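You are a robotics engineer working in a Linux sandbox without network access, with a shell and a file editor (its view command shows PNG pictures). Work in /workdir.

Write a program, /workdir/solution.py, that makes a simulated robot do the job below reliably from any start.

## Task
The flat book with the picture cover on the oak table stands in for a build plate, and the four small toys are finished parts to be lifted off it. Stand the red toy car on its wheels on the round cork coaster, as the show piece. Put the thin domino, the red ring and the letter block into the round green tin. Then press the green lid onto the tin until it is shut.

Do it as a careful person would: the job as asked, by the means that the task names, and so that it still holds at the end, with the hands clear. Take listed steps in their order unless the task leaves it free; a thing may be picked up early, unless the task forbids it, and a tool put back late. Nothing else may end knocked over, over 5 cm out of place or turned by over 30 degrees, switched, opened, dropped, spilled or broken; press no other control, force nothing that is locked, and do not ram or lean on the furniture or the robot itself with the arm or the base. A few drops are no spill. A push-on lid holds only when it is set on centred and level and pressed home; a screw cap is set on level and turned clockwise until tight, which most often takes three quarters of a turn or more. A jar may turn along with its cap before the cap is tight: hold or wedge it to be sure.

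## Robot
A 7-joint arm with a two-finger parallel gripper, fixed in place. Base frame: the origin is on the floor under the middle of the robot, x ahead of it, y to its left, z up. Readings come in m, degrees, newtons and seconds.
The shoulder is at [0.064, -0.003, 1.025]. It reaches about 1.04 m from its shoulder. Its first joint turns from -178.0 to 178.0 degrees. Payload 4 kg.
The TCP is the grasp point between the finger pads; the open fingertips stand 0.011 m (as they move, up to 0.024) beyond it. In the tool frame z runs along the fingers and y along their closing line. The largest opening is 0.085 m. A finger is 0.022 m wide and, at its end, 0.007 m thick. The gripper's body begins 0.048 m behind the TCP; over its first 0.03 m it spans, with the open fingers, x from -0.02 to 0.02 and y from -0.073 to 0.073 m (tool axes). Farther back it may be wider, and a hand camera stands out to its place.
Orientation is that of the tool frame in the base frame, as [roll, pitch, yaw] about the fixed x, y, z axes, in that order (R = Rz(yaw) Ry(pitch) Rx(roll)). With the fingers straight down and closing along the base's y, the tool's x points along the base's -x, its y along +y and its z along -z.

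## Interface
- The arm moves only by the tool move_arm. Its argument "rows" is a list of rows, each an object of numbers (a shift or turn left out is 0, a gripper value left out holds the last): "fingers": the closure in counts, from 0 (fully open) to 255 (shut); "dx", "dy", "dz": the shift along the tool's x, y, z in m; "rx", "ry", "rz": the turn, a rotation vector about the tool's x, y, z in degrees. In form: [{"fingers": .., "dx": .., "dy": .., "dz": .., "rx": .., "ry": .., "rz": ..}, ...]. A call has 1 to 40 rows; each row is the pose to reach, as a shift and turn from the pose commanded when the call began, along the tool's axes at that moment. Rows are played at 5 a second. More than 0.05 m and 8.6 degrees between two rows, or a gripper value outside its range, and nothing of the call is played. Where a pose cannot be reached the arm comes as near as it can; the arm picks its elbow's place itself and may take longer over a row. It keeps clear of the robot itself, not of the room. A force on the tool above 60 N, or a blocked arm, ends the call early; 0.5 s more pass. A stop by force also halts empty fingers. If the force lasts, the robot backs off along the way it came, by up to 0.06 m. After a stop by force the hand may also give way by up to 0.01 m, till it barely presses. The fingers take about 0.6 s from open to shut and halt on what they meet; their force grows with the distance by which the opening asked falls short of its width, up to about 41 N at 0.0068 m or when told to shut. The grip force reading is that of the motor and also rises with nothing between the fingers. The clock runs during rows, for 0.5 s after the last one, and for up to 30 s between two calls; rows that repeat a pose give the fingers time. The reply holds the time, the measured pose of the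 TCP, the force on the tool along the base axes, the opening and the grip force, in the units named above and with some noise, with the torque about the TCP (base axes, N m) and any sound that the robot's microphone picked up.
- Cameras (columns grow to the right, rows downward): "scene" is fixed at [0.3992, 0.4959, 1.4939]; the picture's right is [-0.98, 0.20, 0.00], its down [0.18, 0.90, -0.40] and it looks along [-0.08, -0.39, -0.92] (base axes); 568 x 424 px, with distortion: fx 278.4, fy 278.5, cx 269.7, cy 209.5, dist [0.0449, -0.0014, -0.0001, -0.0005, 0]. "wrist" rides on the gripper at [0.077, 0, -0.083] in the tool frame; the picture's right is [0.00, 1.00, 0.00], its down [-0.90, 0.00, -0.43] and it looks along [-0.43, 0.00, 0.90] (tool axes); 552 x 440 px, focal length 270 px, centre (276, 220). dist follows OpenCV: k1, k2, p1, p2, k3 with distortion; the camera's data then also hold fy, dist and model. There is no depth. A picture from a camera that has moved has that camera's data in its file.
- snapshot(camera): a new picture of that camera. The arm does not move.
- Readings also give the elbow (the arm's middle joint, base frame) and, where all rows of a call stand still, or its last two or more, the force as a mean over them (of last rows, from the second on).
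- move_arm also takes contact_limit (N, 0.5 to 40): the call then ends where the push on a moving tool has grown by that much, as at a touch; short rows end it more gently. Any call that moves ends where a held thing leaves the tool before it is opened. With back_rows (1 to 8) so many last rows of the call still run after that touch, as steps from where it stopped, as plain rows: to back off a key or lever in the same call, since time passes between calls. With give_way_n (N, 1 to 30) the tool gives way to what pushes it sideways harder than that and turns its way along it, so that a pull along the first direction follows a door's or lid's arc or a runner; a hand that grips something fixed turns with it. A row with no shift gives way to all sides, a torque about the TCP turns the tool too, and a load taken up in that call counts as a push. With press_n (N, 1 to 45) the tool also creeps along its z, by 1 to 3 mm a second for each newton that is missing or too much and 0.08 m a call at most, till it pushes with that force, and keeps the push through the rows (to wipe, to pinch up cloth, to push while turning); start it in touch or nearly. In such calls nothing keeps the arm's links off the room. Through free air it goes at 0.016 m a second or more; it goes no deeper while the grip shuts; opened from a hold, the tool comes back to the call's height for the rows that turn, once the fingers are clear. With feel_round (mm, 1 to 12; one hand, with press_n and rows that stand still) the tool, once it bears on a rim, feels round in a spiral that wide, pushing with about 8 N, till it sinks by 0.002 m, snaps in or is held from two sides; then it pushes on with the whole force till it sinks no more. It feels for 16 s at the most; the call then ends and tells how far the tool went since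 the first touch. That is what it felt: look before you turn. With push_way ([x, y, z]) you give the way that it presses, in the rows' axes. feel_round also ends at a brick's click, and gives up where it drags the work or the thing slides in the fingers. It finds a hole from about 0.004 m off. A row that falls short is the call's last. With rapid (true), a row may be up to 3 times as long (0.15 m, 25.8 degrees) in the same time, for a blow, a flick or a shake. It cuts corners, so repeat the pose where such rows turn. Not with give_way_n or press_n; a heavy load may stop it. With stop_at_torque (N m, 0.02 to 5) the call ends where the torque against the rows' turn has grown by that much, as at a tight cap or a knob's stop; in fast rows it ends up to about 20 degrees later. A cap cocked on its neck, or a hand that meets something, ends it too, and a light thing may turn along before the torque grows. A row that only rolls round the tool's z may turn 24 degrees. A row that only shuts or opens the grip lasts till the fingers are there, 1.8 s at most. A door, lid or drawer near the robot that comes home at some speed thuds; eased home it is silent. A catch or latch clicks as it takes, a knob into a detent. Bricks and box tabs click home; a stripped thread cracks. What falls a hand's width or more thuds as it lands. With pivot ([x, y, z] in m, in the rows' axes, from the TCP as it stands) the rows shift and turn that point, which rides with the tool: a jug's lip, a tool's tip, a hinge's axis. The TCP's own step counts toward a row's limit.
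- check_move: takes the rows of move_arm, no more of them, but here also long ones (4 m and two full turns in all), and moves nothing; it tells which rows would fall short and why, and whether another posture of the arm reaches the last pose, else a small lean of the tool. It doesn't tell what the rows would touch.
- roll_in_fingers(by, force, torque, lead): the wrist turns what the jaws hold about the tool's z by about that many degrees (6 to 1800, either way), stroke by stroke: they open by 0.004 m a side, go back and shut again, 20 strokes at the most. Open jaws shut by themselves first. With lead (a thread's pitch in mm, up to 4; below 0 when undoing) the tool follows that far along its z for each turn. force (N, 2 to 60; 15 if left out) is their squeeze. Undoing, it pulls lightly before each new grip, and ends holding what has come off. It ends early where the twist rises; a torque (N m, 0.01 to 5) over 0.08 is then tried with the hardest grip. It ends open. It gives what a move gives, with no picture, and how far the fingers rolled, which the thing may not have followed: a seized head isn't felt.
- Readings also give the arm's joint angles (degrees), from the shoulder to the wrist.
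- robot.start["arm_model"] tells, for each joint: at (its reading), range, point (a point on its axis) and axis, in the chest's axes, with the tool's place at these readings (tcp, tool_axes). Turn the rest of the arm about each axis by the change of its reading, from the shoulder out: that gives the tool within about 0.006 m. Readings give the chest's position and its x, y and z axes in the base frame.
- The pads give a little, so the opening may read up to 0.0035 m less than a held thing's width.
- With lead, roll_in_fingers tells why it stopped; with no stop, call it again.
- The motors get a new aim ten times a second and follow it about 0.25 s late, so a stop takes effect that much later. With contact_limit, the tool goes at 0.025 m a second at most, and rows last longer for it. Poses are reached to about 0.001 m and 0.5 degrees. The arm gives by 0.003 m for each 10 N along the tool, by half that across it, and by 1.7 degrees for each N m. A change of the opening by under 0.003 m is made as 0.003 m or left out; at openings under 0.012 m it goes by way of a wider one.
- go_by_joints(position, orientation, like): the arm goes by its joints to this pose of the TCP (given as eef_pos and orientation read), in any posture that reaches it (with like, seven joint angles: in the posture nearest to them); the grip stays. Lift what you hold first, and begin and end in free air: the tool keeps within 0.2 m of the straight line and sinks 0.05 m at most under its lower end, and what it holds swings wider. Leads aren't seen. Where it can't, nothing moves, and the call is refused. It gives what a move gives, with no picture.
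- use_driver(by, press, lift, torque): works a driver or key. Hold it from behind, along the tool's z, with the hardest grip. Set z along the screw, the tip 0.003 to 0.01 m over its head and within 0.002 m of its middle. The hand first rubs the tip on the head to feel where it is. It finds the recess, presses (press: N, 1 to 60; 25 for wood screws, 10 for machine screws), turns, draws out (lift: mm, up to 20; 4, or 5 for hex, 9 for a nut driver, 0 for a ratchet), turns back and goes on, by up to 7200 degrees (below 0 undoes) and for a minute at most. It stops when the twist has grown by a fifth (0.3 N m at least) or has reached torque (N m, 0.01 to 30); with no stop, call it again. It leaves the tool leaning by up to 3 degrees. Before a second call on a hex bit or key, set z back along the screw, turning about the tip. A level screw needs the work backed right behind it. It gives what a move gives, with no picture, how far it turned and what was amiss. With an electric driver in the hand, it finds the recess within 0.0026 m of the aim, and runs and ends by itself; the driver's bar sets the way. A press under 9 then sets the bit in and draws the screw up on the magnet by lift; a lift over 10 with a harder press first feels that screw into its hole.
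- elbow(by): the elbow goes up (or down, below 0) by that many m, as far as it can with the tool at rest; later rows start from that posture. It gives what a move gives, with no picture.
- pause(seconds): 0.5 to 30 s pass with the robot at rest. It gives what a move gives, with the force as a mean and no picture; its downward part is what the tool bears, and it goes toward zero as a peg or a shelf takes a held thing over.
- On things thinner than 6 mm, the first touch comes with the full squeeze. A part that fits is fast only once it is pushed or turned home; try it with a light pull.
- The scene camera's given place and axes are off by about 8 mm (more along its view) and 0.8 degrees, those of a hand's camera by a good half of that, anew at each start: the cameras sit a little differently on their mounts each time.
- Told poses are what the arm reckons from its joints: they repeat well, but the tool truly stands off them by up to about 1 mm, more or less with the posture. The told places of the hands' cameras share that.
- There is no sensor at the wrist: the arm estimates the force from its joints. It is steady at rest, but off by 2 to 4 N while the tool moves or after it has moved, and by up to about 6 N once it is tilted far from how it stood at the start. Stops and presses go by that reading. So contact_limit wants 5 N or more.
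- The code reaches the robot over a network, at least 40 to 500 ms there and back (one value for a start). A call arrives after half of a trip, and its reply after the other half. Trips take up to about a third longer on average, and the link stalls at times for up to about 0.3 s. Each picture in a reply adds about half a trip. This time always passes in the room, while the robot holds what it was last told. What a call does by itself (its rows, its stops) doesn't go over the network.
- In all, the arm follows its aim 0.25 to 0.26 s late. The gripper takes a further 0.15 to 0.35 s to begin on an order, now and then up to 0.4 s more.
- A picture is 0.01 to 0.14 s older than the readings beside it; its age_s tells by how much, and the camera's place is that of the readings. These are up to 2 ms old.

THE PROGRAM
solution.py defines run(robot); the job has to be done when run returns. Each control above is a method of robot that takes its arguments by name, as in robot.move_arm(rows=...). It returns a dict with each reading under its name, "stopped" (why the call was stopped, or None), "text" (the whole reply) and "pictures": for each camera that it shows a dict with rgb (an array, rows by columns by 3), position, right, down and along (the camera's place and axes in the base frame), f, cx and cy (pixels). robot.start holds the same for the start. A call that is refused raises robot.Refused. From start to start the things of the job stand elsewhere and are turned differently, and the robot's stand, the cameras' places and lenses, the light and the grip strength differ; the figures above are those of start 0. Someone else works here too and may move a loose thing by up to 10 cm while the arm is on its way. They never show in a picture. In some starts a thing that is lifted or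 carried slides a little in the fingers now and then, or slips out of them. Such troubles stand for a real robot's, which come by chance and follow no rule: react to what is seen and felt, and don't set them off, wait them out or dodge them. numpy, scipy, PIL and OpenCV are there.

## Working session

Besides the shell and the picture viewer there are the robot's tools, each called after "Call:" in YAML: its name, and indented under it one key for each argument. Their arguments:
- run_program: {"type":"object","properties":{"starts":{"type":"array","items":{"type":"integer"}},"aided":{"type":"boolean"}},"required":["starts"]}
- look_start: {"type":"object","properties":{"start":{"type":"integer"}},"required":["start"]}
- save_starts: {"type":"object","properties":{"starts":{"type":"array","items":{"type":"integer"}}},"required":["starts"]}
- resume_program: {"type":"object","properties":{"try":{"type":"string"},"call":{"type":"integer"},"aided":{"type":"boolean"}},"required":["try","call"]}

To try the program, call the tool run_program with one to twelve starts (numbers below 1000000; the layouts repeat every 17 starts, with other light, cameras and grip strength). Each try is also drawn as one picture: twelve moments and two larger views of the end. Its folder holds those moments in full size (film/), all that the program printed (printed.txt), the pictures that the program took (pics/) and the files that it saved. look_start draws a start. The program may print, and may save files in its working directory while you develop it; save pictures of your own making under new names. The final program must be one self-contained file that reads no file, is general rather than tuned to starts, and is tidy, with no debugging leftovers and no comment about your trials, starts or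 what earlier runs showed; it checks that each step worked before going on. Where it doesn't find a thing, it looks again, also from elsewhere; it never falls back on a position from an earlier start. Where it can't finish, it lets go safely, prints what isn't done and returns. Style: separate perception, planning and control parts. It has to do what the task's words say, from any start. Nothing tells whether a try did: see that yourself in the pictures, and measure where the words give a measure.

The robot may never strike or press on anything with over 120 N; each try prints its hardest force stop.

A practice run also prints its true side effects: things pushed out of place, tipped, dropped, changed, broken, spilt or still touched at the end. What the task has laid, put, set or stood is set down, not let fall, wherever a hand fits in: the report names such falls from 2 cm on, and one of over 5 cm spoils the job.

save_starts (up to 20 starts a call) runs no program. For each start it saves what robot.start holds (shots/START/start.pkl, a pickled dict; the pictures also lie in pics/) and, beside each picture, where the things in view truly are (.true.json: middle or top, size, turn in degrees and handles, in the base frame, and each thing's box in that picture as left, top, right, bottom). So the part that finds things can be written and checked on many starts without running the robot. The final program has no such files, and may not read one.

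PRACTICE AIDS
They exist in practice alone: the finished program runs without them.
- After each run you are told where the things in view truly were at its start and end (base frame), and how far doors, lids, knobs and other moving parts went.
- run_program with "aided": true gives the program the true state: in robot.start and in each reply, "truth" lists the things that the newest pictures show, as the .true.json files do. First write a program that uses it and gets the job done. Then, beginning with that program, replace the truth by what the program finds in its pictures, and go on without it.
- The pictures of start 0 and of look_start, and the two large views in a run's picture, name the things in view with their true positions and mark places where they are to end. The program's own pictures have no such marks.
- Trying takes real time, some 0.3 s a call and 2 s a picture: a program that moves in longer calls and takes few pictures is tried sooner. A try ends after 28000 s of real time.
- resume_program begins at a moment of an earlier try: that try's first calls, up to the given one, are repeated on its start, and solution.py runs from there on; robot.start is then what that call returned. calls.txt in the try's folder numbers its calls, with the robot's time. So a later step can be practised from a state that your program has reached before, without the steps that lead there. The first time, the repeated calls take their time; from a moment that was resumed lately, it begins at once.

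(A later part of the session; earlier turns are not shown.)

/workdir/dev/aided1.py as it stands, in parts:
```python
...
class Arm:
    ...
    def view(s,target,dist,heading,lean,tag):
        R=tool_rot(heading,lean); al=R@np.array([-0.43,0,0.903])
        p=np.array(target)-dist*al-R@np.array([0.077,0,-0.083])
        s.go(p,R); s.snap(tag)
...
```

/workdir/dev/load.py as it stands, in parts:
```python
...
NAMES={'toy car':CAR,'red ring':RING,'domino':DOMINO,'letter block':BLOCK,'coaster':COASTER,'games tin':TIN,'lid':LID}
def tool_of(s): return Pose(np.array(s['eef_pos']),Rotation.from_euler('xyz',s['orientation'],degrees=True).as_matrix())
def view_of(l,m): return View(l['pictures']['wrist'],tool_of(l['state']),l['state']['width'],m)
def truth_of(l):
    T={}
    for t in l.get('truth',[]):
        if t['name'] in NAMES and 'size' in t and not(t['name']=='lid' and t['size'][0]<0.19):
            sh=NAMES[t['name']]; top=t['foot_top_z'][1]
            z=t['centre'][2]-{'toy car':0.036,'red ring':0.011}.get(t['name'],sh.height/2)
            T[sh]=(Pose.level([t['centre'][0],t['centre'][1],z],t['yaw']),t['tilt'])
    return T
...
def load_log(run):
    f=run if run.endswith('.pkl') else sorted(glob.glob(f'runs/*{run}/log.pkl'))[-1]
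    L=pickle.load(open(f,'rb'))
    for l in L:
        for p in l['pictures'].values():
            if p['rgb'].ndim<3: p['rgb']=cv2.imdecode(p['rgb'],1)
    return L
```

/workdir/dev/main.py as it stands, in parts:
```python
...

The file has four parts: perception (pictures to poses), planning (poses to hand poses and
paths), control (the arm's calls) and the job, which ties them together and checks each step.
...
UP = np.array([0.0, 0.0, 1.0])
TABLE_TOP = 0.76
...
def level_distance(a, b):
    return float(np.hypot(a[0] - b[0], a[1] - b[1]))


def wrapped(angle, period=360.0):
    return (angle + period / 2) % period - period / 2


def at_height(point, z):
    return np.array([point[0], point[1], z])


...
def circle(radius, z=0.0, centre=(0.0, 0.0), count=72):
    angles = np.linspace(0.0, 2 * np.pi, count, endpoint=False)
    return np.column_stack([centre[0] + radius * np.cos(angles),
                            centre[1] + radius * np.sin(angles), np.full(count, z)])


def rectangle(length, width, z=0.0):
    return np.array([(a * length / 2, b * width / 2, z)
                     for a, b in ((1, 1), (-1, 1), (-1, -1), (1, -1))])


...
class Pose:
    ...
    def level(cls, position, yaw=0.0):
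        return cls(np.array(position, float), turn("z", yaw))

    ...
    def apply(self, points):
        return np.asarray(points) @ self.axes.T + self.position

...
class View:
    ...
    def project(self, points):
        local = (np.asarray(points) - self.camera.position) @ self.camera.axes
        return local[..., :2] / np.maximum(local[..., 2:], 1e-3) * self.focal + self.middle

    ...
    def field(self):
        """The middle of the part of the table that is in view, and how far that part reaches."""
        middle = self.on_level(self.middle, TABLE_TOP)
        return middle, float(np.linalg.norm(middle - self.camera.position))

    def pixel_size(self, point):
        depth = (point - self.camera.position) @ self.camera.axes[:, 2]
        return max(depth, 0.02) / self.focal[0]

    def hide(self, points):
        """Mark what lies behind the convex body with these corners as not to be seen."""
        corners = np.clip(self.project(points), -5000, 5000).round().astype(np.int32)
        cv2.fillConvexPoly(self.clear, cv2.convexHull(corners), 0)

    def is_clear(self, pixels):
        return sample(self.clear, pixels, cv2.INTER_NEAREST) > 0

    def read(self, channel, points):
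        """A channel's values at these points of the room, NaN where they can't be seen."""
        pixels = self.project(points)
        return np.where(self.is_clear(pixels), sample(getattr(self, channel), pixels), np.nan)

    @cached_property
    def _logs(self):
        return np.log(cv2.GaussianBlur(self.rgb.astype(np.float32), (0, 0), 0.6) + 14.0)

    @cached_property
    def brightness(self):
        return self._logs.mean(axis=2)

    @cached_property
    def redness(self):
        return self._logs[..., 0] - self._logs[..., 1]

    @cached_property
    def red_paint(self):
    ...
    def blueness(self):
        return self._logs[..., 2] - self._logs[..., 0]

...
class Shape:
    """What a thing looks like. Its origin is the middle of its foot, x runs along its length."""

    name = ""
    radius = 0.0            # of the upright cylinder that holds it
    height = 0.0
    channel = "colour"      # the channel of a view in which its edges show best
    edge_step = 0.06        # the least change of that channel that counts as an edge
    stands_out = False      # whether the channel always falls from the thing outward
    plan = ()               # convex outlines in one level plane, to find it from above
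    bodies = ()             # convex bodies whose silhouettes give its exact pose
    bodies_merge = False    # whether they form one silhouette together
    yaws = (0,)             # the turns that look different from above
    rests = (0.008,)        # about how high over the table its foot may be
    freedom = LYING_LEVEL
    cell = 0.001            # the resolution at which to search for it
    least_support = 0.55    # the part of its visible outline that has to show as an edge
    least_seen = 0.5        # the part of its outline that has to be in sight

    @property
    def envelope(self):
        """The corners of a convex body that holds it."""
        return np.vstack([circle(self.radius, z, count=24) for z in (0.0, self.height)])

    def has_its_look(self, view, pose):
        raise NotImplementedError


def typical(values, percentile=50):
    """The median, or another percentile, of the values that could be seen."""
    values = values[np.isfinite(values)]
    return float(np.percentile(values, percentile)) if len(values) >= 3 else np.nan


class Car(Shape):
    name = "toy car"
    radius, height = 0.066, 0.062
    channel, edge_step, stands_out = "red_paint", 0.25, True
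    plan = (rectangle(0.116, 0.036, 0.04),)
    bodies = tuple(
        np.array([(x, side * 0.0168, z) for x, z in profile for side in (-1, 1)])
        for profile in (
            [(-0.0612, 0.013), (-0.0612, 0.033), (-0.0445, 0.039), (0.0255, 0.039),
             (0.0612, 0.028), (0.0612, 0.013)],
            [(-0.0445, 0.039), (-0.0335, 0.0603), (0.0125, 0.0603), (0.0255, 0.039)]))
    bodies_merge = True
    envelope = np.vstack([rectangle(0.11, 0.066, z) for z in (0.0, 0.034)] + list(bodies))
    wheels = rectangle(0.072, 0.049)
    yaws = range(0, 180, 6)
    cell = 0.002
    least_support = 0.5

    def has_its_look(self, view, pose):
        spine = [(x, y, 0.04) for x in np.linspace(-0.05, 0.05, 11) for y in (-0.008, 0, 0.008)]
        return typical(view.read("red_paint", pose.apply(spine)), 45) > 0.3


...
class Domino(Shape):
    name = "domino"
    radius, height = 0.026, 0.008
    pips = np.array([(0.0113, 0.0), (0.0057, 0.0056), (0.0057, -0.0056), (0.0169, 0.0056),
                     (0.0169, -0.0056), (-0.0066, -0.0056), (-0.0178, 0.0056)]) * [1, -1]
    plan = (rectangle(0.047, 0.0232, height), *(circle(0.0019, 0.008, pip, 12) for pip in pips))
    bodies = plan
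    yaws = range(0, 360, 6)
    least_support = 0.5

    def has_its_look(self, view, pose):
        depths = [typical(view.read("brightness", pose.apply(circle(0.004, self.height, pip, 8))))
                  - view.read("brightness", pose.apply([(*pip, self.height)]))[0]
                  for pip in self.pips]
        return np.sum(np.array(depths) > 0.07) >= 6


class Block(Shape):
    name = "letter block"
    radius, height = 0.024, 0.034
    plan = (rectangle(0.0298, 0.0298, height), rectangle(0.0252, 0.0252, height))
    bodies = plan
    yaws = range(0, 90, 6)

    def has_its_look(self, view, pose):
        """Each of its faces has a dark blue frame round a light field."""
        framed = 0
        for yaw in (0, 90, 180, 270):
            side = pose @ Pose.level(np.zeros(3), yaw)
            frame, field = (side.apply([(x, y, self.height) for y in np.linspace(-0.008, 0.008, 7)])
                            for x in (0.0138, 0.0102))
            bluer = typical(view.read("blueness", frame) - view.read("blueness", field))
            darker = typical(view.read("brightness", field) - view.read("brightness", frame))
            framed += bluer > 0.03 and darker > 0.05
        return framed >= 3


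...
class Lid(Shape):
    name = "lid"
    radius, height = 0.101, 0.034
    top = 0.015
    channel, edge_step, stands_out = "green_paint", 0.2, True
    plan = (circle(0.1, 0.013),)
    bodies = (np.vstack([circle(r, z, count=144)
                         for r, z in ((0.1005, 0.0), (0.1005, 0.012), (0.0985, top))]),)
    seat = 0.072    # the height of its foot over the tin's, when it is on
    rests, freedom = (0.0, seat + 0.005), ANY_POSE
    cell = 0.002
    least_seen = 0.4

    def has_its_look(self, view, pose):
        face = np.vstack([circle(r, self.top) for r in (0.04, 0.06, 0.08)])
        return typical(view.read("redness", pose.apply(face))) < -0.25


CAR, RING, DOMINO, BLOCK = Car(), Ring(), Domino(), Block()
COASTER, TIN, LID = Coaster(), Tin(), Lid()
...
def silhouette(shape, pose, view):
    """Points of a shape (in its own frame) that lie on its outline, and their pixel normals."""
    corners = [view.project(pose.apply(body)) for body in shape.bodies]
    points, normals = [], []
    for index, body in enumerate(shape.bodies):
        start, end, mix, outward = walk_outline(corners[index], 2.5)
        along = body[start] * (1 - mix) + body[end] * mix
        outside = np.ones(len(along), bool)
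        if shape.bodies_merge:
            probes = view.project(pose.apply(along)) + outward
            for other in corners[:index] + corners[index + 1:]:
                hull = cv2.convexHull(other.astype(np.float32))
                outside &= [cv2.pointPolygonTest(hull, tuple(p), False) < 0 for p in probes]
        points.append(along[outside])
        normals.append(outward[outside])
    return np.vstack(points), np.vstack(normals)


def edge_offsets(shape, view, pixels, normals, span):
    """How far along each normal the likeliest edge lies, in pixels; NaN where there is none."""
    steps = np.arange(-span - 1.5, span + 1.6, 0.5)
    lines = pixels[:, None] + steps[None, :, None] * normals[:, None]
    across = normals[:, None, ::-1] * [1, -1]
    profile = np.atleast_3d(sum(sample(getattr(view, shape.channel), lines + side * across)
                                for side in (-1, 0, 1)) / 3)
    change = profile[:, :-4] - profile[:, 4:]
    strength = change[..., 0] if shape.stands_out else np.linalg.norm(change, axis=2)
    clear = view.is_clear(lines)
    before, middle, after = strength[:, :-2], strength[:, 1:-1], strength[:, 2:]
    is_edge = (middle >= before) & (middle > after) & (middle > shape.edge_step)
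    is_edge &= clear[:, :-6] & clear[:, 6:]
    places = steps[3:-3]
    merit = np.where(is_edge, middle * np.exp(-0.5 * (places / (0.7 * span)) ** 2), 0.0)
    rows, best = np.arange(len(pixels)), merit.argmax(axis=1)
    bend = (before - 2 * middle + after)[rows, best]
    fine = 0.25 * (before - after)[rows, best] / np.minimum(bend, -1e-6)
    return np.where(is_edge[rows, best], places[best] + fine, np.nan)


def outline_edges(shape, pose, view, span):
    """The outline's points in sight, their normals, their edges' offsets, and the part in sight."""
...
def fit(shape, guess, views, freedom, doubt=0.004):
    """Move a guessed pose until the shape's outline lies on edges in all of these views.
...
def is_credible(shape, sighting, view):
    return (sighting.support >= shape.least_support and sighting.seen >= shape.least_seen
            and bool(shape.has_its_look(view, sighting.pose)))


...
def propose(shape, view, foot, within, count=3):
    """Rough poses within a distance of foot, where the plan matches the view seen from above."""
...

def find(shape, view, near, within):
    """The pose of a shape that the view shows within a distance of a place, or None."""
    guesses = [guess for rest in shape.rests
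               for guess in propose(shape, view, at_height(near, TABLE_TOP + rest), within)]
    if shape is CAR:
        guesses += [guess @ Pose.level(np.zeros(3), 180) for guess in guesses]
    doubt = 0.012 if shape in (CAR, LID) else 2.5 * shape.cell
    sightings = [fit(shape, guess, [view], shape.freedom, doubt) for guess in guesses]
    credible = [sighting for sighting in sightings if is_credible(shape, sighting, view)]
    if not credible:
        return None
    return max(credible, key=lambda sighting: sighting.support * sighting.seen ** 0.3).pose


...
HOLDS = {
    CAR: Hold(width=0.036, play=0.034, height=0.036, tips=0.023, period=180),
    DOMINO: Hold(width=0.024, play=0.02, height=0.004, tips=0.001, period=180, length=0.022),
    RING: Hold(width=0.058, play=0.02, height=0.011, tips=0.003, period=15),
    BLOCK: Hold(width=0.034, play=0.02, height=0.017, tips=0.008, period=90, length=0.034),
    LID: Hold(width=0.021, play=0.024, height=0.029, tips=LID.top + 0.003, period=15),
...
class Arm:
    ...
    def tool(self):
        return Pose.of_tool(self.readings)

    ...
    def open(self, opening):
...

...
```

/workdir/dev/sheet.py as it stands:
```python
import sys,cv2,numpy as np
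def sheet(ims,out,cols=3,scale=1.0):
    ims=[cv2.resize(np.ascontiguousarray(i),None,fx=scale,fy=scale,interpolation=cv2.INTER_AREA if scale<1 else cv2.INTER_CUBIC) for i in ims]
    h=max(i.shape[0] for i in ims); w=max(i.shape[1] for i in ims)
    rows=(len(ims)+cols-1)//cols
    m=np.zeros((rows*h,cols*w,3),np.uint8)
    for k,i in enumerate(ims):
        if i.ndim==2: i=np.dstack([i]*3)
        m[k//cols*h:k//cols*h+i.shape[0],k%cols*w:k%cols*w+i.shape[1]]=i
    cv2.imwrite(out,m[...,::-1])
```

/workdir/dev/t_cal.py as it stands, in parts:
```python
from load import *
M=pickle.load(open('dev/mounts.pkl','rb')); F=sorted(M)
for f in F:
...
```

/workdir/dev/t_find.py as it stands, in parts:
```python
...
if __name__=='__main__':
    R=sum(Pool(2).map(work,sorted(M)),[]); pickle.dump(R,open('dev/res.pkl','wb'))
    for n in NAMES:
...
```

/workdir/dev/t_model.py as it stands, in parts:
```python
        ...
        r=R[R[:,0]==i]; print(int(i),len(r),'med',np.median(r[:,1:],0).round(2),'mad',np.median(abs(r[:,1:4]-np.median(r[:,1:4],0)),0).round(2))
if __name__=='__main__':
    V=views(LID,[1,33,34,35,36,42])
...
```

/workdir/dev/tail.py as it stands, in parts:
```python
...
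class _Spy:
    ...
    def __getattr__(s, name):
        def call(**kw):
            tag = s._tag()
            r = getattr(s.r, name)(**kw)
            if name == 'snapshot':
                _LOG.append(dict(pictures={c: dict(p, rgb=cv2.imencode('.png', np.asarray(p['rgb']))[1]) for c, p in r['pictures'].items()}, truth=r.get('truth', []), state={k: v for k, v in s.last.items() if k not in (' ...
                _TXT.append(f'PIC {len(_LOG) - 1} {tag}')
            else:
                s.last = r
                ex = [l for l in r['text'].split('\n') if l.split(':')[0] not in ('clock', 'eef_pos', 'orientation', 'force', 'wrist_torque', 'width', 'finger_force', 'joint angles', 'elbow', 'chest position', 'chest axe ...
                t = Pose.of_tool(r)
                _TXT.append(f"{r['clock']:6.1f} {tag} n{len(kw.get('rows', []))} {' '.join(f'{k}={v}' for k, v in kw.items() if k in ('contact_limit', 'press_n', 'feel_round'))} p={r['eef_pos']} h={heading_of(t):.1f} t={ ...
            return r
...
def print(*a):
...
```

View /workdir/dev/v.png

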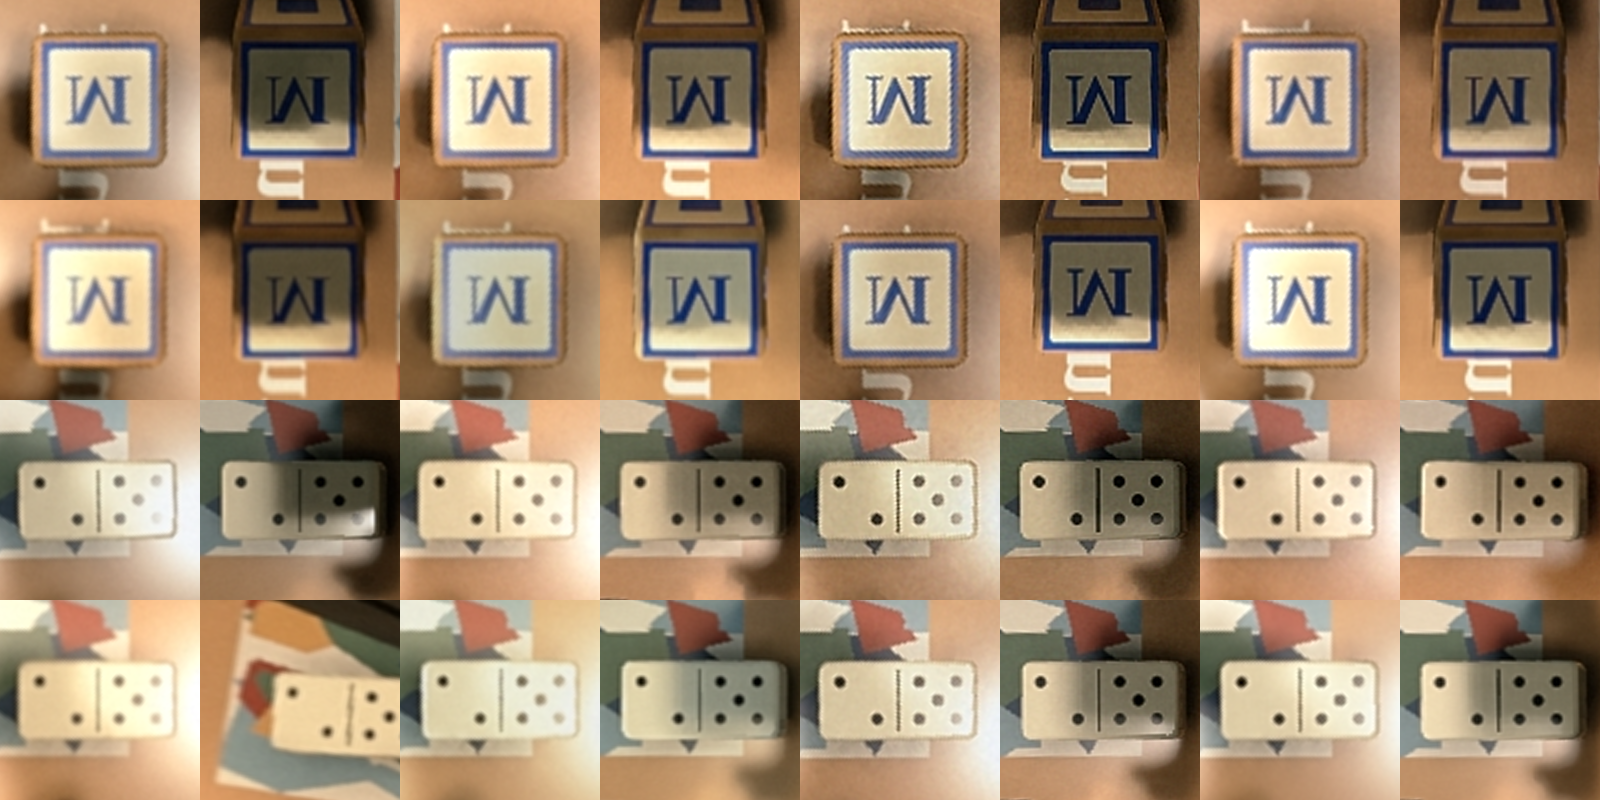

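```bash
cd /workdir && python - <<'E'
s=open('src/b_perc.py').read()
s=s.replace('''    stands_out = False      # whether the channel always falls from the thing outward
''','')
s=s.replace('''    bodies_merge = False ''','''    polarities = ()         # per body 1 if the channel falls outward, -1 if it rises; () if either
    bodies_merge = False ''')
s=s.replace('''    channel, edge_step, stands_out = "red_paint", 0.25, True
    plan = (rectangle(0.116''','''    channel, edge_step, polarities = "red_paint", 0.25, (1, 1)
    plan = (rectangle(0.116''')
s=s.replace('''channel, edge_step, stands_out = "red_paint", 0.25, True''','''channel, edge_step, polarities = "red_paint", 0.25, (1,)''')
s=s.replace('''channel, edge_step, stands_out = "green_paint", 0.2, True''','''channel, edge_step, polarities = "green_paint", 0.2, (1,)''')
s=s.replace('''    plan = (rectangle(0.047, 0.0232, height), *(circle(0.0019, 0.008, pip, 12) for pip in pips))
''','''    channel, edge_step, polarities = "brightness", 0.04, (1,) + (-1,) * len(pips)
    plan = (rectangle(0.047, 0.0232, height), *(circle(0.0017, 0.008, pip, 12) for pip in pips))
''')
s=s.replace('''    plan = (rectangle(0.0298, 0.0298, height), rectangle(0.0252, 0.0252, height))
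''','''    channel, edge_step, polarities = "red_light", 0.04, (-1, 1)
    plan = (rectangle(0.0294, 0.0294, height), rectangle(0.0254, 0.0254, height))
''')
s=s.replace('''    @cached_property
    def redness(self):''','''    @cached_property
    def red_light(self):
        return self._logs[..., 0].copy()

    @cached_property
    def redness(self):''')
s=s.replace('''        normals.append(outward[outside])
''','''        normals.append(outward[outside] * (shape.polarities[index] if shape.polarities else 1))
''')
s=s.replace("if shape.stands_out else","if shape.polarities else")
open('src/b_perc.py','w').write(s)
E
cat > dev/bench.py <<'E'
from load import *
from multiprocessing import Pool
import main
# usage: bench.py shapes [logs...]; runs the search over whole pictures and compares with the truth
M=pickle.load(open('dev/mounts.pkl','rb'))
sel=sys.argv[1].split(','); LOGS=sys.argv[2:] or sorted(M)
def work(f):
    L=load_log(f); out=[]; last={}
    for i,l in enumerate(L):
        if 'wrist' not in l['pictures']: continue
        m=M[f] if f in M else L[-1]['mount']; T=truth_of(l); last.update(T)
        for n,sh in NAMES.items():
            if not any(s in n for s in sel): continue
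            v=view_of(l,m); tool=tool_of(l['state'])
            for o,(p,_) in T.items():
                held=o in HOLDS and l['state']['finger_force']>10 and abs(l['state']['width']-HOLDS[o].width)<0.004 and np.linalg.norm(p.position-tool.position)<0.07
                if held and o is sh: v=None; break
                if held or (o is CAR and sh is COASTER): v.hide(p.apply(o.envelope))
            if v is None: continue
            near,within=v.field()
            if sh is DOMINO and within>0.35: continue
            C=[s for s in main.candidates(sh,v,near,within)]
            p=last[sh][0] if sh in last else None
            per={CAR:180,DOMINO:180,BLOCK:90}.get(sh,1)
            rec=[(s.support,s.seen,bool(sh.has_its_look(v,s.pose)),is_credible(sh,s,v),p is not None and level_distance(s.pose.position,p.position)<(0.025 if sh not in(TIN,LID) else 0.012),None if p is None else np.r_[(s.pose.position-p.position)*1000,wrapped(s.pose.yaw-p.yaw,per)],(s.pose.position,s.pose.axes)) for s in C]
            vis=sh in T and outline_edges(sh,p,v,2)[3]>sh.least_seen+0.15 and level_distance(p.position,near)<within and not(sh is TIN and LID in T and T[LID][0].position[2]>0.8)
            out.append((n,f,i,l['tag'],vis,rec))
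    return out
if __name__=='__main__':
    R=sum(Pool(2).map(work,LOGS),[]); pickle.dump(R,open('dev/res.pkl','wb'))
    for n in NAMES:
        r=[x for x in R if x[0]==n]
        if not r: continue
        TP,FP,FN=[],[],[]
        for _,f,i,tag,vis,rec in r:
            cr=[c for c in rec if c[3]]; best=max(cr,key=lambda c:c[0]*c[1]**0.3,default=None)
            key=f.replace('runs/','').replace('/log.pkl','')+':'+str(i)
            if best and best[4]: TP.append((best,key))
            elif best: FP.append(f'{key}({best[0]:.2f},{best[1]:.2f})')
            elif vis:
                t=[c for c in rec if c[4]]; t=max(t,key=lambda c:c[0]) if t else None
                FN.append(key+(f"({t[0]:.2f}{'' if t[2] else 'L'})" if t else ''))
        e=np.array([b[5] for b,_ in TP]); xy=np.hypot(e[:,0],e[:,1])
        print(f'== {n}: TP {len(TP)} FP {len(FP)} FN {len(FN)} | xy med/p95 {np.median(xy):.1f}/{np.percentile(xy,95):.1f} z p5/50/95 {np.percentile(e[:,2],[5,50,95]).round(1)} yaw p95 {np.percentile(abs(e[:,3]),95):.1f} support p2/10 {np.percentile([b[0] for b,_ in TP],[2,10]).round(2)}')
        print('  FP',' '.join(FP[:14])); print('  FN',' '.join(FN[:22]))
        print('  big',' '.join(f'{k}({b[5].round(0).astype(int).tolist()})' for b,k in TP if np.hypot(*b[5][:2])>6 or abs(b[5][2])>10)[:400])
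E
python - <<'E'
s=open('/workdir/src/b_perc.py').read()
a=s.index('def find(shape')
s=s[:a]+'''def candidates(shape, view, near, within):
    guesses = [guess for rest in shape.rests
               for guess in propose(shape, view, at_height(near, TABLE_TOP + rest), within)]
    if shape is CAR:
        guesses += [guess @ Pose.level(np.zeros(3), 180) for guess in guesses]
    doubt = 0.012 if shape in (CAR, LID) else 2.5 * shape.cell
    return [fit(shape, guess, [view], shape.freedom, doubt) for guess in guesses]


def find(shape, views, near=None, within=None):
    """The pose of a shape as one of these views shows it best, or None.

    It is sought within a distance of a place, or else in all that is in view.
    """
    sightings = [sighting for view in views
                 for sighting in candidates(shape, view, *(view.field() if near is None else (near, within)))
                 if is_credible(shape, sighting, view)]
    if not sightings:
        return None
    return max(sightings, key=lambda sighting: sighting.support * sighting.seen ** 0.3).pose

'''
open('/workdir/src/b_perc.py','w').write(s)
E
time OMP_NUM_THREADS=1 python dev/bench.py car,ring,block,coaster,tin,lid,domino 2>&1 | sed 's/00[45]_start//g'
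```

```text
== toy car: TP 71 FP 1 FN 1 | xy med/p95 0.8/2.6 z p5/50/95 [-5.4 -0.8  1.5] yaw p95 0.9 support p2/10 [0.63 0.65]
  FP 1:2(0.87,0.51)
  FN 6:2(0.68L)
  big 1:14([-13, -15, 1, 1]) 8:1([-5, 0, -11, 1])
== red ring: TP 171 FP 0 FN 6 | xy med/p95 1.4/3.3 z p5/50/95 [-5.9 -0.7  2.3] yaw p95 0.5 support p2/10 [0.74 0.78]
  FP 
  FN 0:42 5:42 6:22(0.50L) 6:27(0.29) 7:42 8:42
  big 3:16([12, -9, -8, 0]) 7:16([9, -7, -11, 0])
== domino: TP 136 FP 0 FN 5 | xy med/p95 1.0/2.5 z p5/50/95 [-5.8 -1.4  3.5] yaw p95 1.5 support p2/10 [0.53 0.58]
  FP 
  FN 4:32(0.43) 4:42 5:24(0.47) 5:25(0.44) 5:32(0.43)
  big 4:15([-2, 15, 0, -1])
== letter block: TP 73 FP 2 FN 21 | xy med/p95 0.7/1.7 z p5/50/95 [-2.7 -1.1  3.2] yaw p95 0.5 support p2/10 [0.66 0.89]
  FP 1:22(0.55,0.62) 8:42(0.59,1.00)
  FN 0:0(0.97L) 0:1(0.50L) 0:2(0.83L) 1:1(0.53L) 1:42(1.00L) 2:0(0.98L) 2:1(0.88L) 2:2(1.00L) 3:1(0.52L) 3:2(0.83L) 4:1(0.78L) 4:2(0.78L) 4:32(0.64L) 4:42 5:0(0.98L) 5:1(0.93L) 5:2(0.90L) 5:32(0.67L) 8:0(1.00L) 8:1(0.54L) 8:32(0.69L)
  big 3:32([2, 2, 11, 1])
== coaster: TP 58 FP 26 FN 0 | xy med/p95 1.4/5.1 z p5/50/95 [-0. -0.  0.] yaw p95 0.5 support p2/10 [0.72 0.83]
  FP 0:24(0.53,0.40) 0:41(0.51,0.31) 1:36(0.57,0.35) 1:37(0.49,0.38) 1:41(0.57,0.60) 2:9(0.47,0.37) 2:16(0.47,0.62) 2:25(0.61,0.57) 2:42(0.52,0.39) 3:0(0.55,1.00) 3:1(0.95,0.89) 3:33(0.58,0.37) 3:38(0.60,0.34) 3:40(0.68,0.29)
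  FN 
  big 
== games tin: TP 72 FP 0 FN 1 | xy med/p95 0.9/2.3 z p5/50/95 [0.3 0.4 0.6] yaw p95 0.5 support p2/10 [0.68 0.77]
  FP 
  FN 5:31(0.51)
  big 
== lid: TP 53 FP 5 FN 0 | xy med/p95 1.3/4.9 z p5/50/95 [-4.3 -1.1  1.1] yaw p95 0.4 support p2/10 [0.9  0.93]
  FP 0:0(1.00,1.00) 2:0(1.00,1.00) 3:0(1.00,1.00) 5:0(1.00,1.00) 6:0(1.00,1.00)
  FN 
  big 1:2([6, -4, -3, 0])
real	4m38.958s
user	8m16.752s
sys	0m4.374s
```

```bash
cd /workdir && cat > dev/fp.py <<'E'
from load import *
M=pickle.load(open('dev/mounts.pkl','rb')); R=pickle.load(open('dev/res.pkl','rb')); ims=[]; LG={}
for n,f,i,tag,vis,rec in R:
    if not any(s in n for s in sys.argv[1].split(',')): continue
    cr=[c for c in rec if c[3]]; best=max(cr,key=lambda c:c[0]*c[1]**0.3,default=None)
    if sys.argv[2]=='fn':
        t=[c for c in rec if c[4]]
        best=max(t,key=lambda c:c[0]) if (t and not best and vis) else None
    elif best and best[4]: best=None
    if best:
        if f not in LG: LG={f:load_log(f)}
        L=LG[f]; v=view_of(L[i],M.get(f,L[-1].get('mount'))); sh=NAMES[n]; p=Pose(*best[6])
        c=v.project(p.apply([0,0,sh.height/2])); h=int(sh.radius*1.6/v.pixel_size(p.position+sh.height*UP))+4; k=100/h
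        im=cv2.warpAffine(v.rgb,np.array([[k,0,100-k*c[0]],[0,k,100-k*c[1]]]),(200,200),flags=cv2.INTER_CUBIC)
        for q in ((v.project(p.apply(silhouette(sh,p,v)[0]))-c)*k+100)[::2]: cv2.circle(im,tuple(q.round().astype(int)),0,(0,255,255),-1)
        cv2.putText(im,f"{f.split('start')[1].split('/')[0]}:{i} {best[0]:.2f} {best[1]:.2f}",(3,12),0,0.45,(255,255,0),1); ims.append(im)
sheet(ims[:40],'dev/v.png',8)
E
python dev/fp.py coaster,block,car fp
```

```text
(no output)
```

View /workdir/dev/v.png

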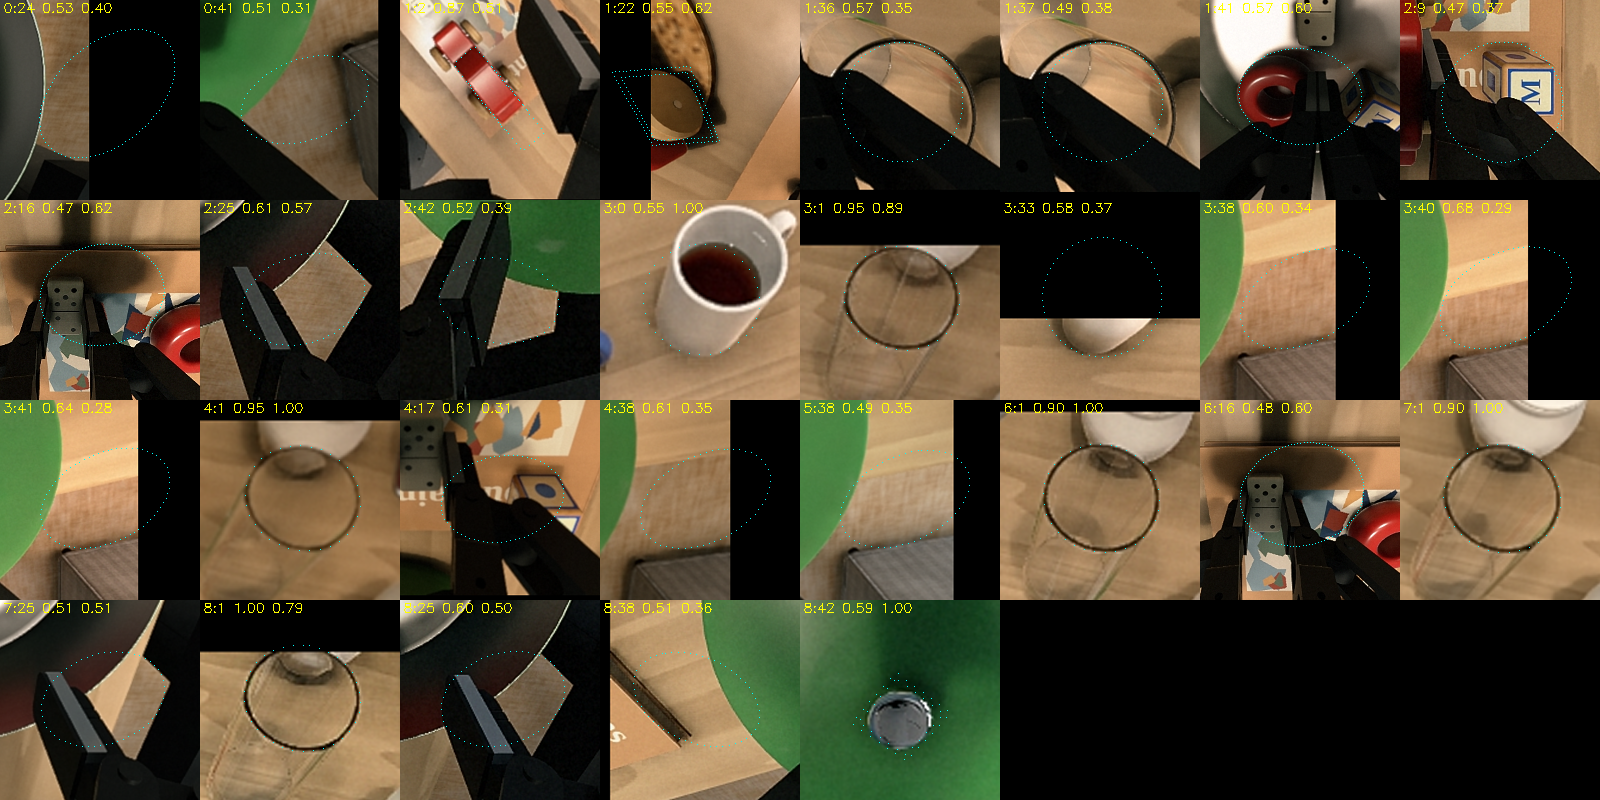

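```bash
cd /workdir && cat > dev/feat.py <<'E'
from load import *
M=pickle.load(open('dev/mounts.pkl','rb')); R=pickle.load(open('dev/res.pkl','rb')); LG={}; out={}
def feats(n,v,p):
    if n=='coaster':
        rings=[p.apply(circle(r,0.006,count=round(r*1800))) for r in np.arange(0.02,0.046,0.005)]
        ins=np.vstack(rings); o=p.apply(np.vstack([circle(r,0,count=60) for r in (0.06,0.066)]))
        sp=typical(np.concatenate([abs(np.diff(v.read('brightness',r))) for r in rings]))
        b=v.read('blueness',ins)
        return [sp,typical(b),typical(b)-typical(v.read('blueness',o)),typical(b)-np.median(v.blueness[v.clear>0]),typical(b,85)-typical(b,15),typical(v.read('redness',ins))]
    if n=='letter block':
        bl,dk=[],[]
        for yaw in (0,90,180,270):
            side=p@Pose.level(np.zeros(3),yaw)
            fr,fi=(side.apply([(x,y,0.034) for y in np.linspace(-0.008,0.008,7)]) for x in (0.0137,0.0102))
            bl.append(typical(v.read('blueness',fr)-v.read('blueness',fi))); dk.append(typical(v.read('red_light',fi)-v.read('red_light',fr)))
        return [np.nanmedian(bl),np.sort(dk)[1],typical(v.read('redness',p.apply(circle(0.0102,0.034))))]
    if n=='games tin':
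        ins=p.apply(np.vstack([circle(r,0.085) for r in (0.06,0.075,0.09)]))
        return [typical(v.read('redness',ins)),typical(v.read('redness',ins),75),typical(v.read('brightness',ins))-np.median(v.brightness[v.clear>0])]
for n,f,i,tag,vis,rec in R:
    if n not in('coaster','letter block','games tin'): continue
    for c in rec:
        if c[0]<0.5 or c[1]<NAMES[n].least_seen: continue
        if f not in LG: LG={f:load_log(f)}
        v=view_of(LG[f][i],M[f]); T=truth_of(LG[f][i])
        if n=='coaster' and CAR in T: v.hide(T[CAR][0].apply(CAR.envelope))
        out.setdefault((n,bool(c[4])),[]).append([c[0],c[1]]+feats(n,v,Pose(*c[6])))
for k,a in sorted(out.items()):
    a=np.array(a); print(k,len(a)); print(np.nanpercentile(a,[0,3,10,50,90,97,100],axis=0).round(3))
a=np.array(out['coaster',False]); print(a[a[:,0]>0.65].round(3))
E
python dev/feat.py 2>&1 | grep -v -i "warn\|bl.app\|return"
```

```text
('coaster', False) 99
[[ 0.5    0.262  0.007 -1.402 -0.73  -0.9    0.014 -0.499]
 [ 0.508  0.285  0.012 -1.339 -0.703 -0.827  0.042 -0.458]
 [ 0.517  0.307  0.014 -1.178 -0.583 -0.716  0.062 -0.341]
 [ 0.609  0.572  0.025 -0.262  0.026  0.229  0.132  0.093]
 [ 0.971  1.     0.063 -0.04   0.381  0.47   1.135  0.953]
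 [ 1.     1.     0.082  0.898  1.419  1.392  1.492  1.146]
 [ 1.     1.     0.115  0.972  1.455  1.446  1.677  1.224]]
('coaster', True) 61
[[ 0.536  0.259  0.046 -0.914 -0.429 -0.338  0.096  0.228]
 [ 0.769  0.267  0.048 -0.874 -0.408 -0.317  0.1    0.232]
 [ 0.833  0.279  0.056 -0.827 -0.392 -0.312  0.106  0.257]
 [ 0.933  0.617  0.08  -0.748 -0.248 -0.24   0.136  0.304]
 [ 0.981  1.     0.119 -0.679 -0.184 -0.199  0.18   0.328]
 [ 1.     1.     0.145 -0.669 -0.141 -0.176  0.192  0.342]
 [ 1.     1.     0.182 -0.667 -0.132 -0.167  0.202  0.35 ]]
('games tin', False) 2
[[ 0.512  0.4   -0.494 -0.443 -0.538]
 [ 0.513  0.401 -0.479 -0.428 -0.535]
 [ 0.516  0.402 -0.444 -0.393 -0.529]
 [ 0.533  0.411 -0.241 -0.194 -0.495]
 [ 0.55   0.42  -0.039  0.005 -0.46 ]
 [ 0.553  0.421 -0.004  0.04  -0.454]
 [ 0.554  0.422  0.011  0.055 -0.452]]
('games tin', True) 75
[[ 0.505  0.401 -0.499 -0.327 -0.793]
 [ 0.572  0.452 -0.046  0.01  -0.749]
 [ 0.734  0.518 -0.017  0.018 -0.698]
 [ 0.895  0.617  0.014  0.06  -0.442]
 [ 0.973  0.861  0.053  0.107 -0.119]
 [ 0.996  0.896  0.08   0.129  0.216]
 [ 1.     1.     0.084  0.139  0.468]]
('letter block', False) 66
[[ 0.5    0.504 -0.504 -0.88  -0.545]
 [ 0.5    0.509 -0.264 -0.221 -0.158]
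 [ 0.51   0.535 -0.15  -0.141 -0.071]
 [ 0.551  0.945 -0.018 -0.004  0.104]
 [ 0.699  1.     0.087  0.438  1.003]
 [ 0.74   1.     0.2    0.806  1.277]
 [ 0.831  1.     0.331  1.099  1.377]]
('letter block', True) 97
[[ 0.5    0.5   -0.09  -0.197 -0.007]
 [ 0.531  0.612 -0.054  0.11  -0.006]
 [ 0.683  0.921 -0.025  0.248  0.001]
 [ 1.     1.     0.26   0.567  0.071]
 [ 1.     1.     0.697  1.049  0.128]
 [ 1.     1.     0.855  1.184  0.156]
 [ 1.     1.     1.105  1.451  0.292]]
[[ 1.     1.     0.013 -0.176  0.278  0.259  0.066  0.06 ]
 [ 0.964  0.7    0.021 -0.136  0.335  0.299  1.032  0.045]
 [ 0.667  0.506  0.012 -0.118  0.031  0.33   0.014  0.023]
 [ 0.69   0.356  0.084 -1.171 -0.538 -0.711  1.262  0.949]
 [ 1.     1.     0.016 -0.275  0.258  0.231  0.132  0.116]
 [ 0.957  1.     0.022 -0.215  0.332  0.291  1.082  0.093]
 [ 0.897  1.     0.018 -0.561  0.012 -0.055  0.062  0.234]
 [ 0.91   1.     0.026 -0.584 -0.004 -0.036  0.062  0.237]
 [ 0.714  0.337  0.048 -0.072  0.384  0.476  0.113  0.005]
 [ 0.986  1.     0.018 -0.224  0.288  0.243  0.106  0.086]
 [ 0.912  1.     0.023 -0.185  0.332  0.282  1.018  0.071]
 [ 0.675  0.494  0.016 -0.165  0.032  0.346  0.017  0.06 ]
 [ 1.     1.     0.018 -0.199  0.284  0.276  0.078  0.088]
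 [ 0.942  1.     0.024 -0.165  0.349  0.311  0.9    0.082]
 [ 0.947  0.891  0.028 -0.529 -0.005 -0.047  0.083  0.217]
 [ 0.915  0.635  0.014 -0.173 -0.211  0.309  0.067  0.074]
 [ 0.674  0.568  0.045 -0.163 -0.017  0.333  0.22   0.053]
 [ 0.821  0.262  0.051 -1.373 -0.73  -0.88   0.725  1.224]
 [ 0.653  0.329  0.084 -1.301 -0.663 -0.809  1.162  1.105]
 [ 0.675  0.29   0.021 -0.54   0.012 -0.177  0.075  0.257]
 [ 1.     1.     0.012 -0.308  0.275  0.249  0.124  0.125]
 [ 0.971  1.     0.018 -0.262  0.332  0.295  1.02   0.104]
 [ 0.955  1.     0.021 -0.652 -0.015 -0.057  0.058  0.253]
 [ 1.     1.     0.015 -0.229  0.215  0.2    0.2    0.076]
 [ 0.912  1.     0.019 -0.182  0.239  0.247  0.864  0.052]
 [ 0.667  0.585  0.047 -0.021  0.012  0.46   0.105 -0.048]
 [ 0.78   0.36   0.013 -0.219  0.221  0.253  0.024  0.052]
 [ 0.973  1.     0.015 -0.223  0.254  0.214  0.122  0.092]
 [ 0.944  1.     0.023 -0.165  0.331  0.272  1.155  0.07 ]
 [ 0.896  1.     0.027 -0.529  0.004 -0.036  0.057  0.211]
 [ 0.945  0.733  0.013 -0.186  0.109  0.307  0.087  0.081]
 [ 0.69   0.671  0.04  -0.198  0.147  0.278  0.178  0.083]
 [ 1.     1.     0.016 -0.214  0.26   0.229  0.112  0.083]
 [ 0.958  1.     0.02  -0.154  0.332  0.288  1.129  0.061]
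 [ 0.855  1.     0.019 -0.514 -0.002 -0.072  0.078  0.203]
 [ 0.896  1.     0.027 -0.524  0.005 -0.036  0.059  0.204]
 [ 0.971  1.     0.019 -0.208  0.259  0.22   0.134  0.067]
 [ 0.957  1.     0.025 -0.152  0.3    0.276  1.028  0.046]
 [ 1.     0.791  0.029 -0.5    0.026 -0.026  0.114  0.182]]
```

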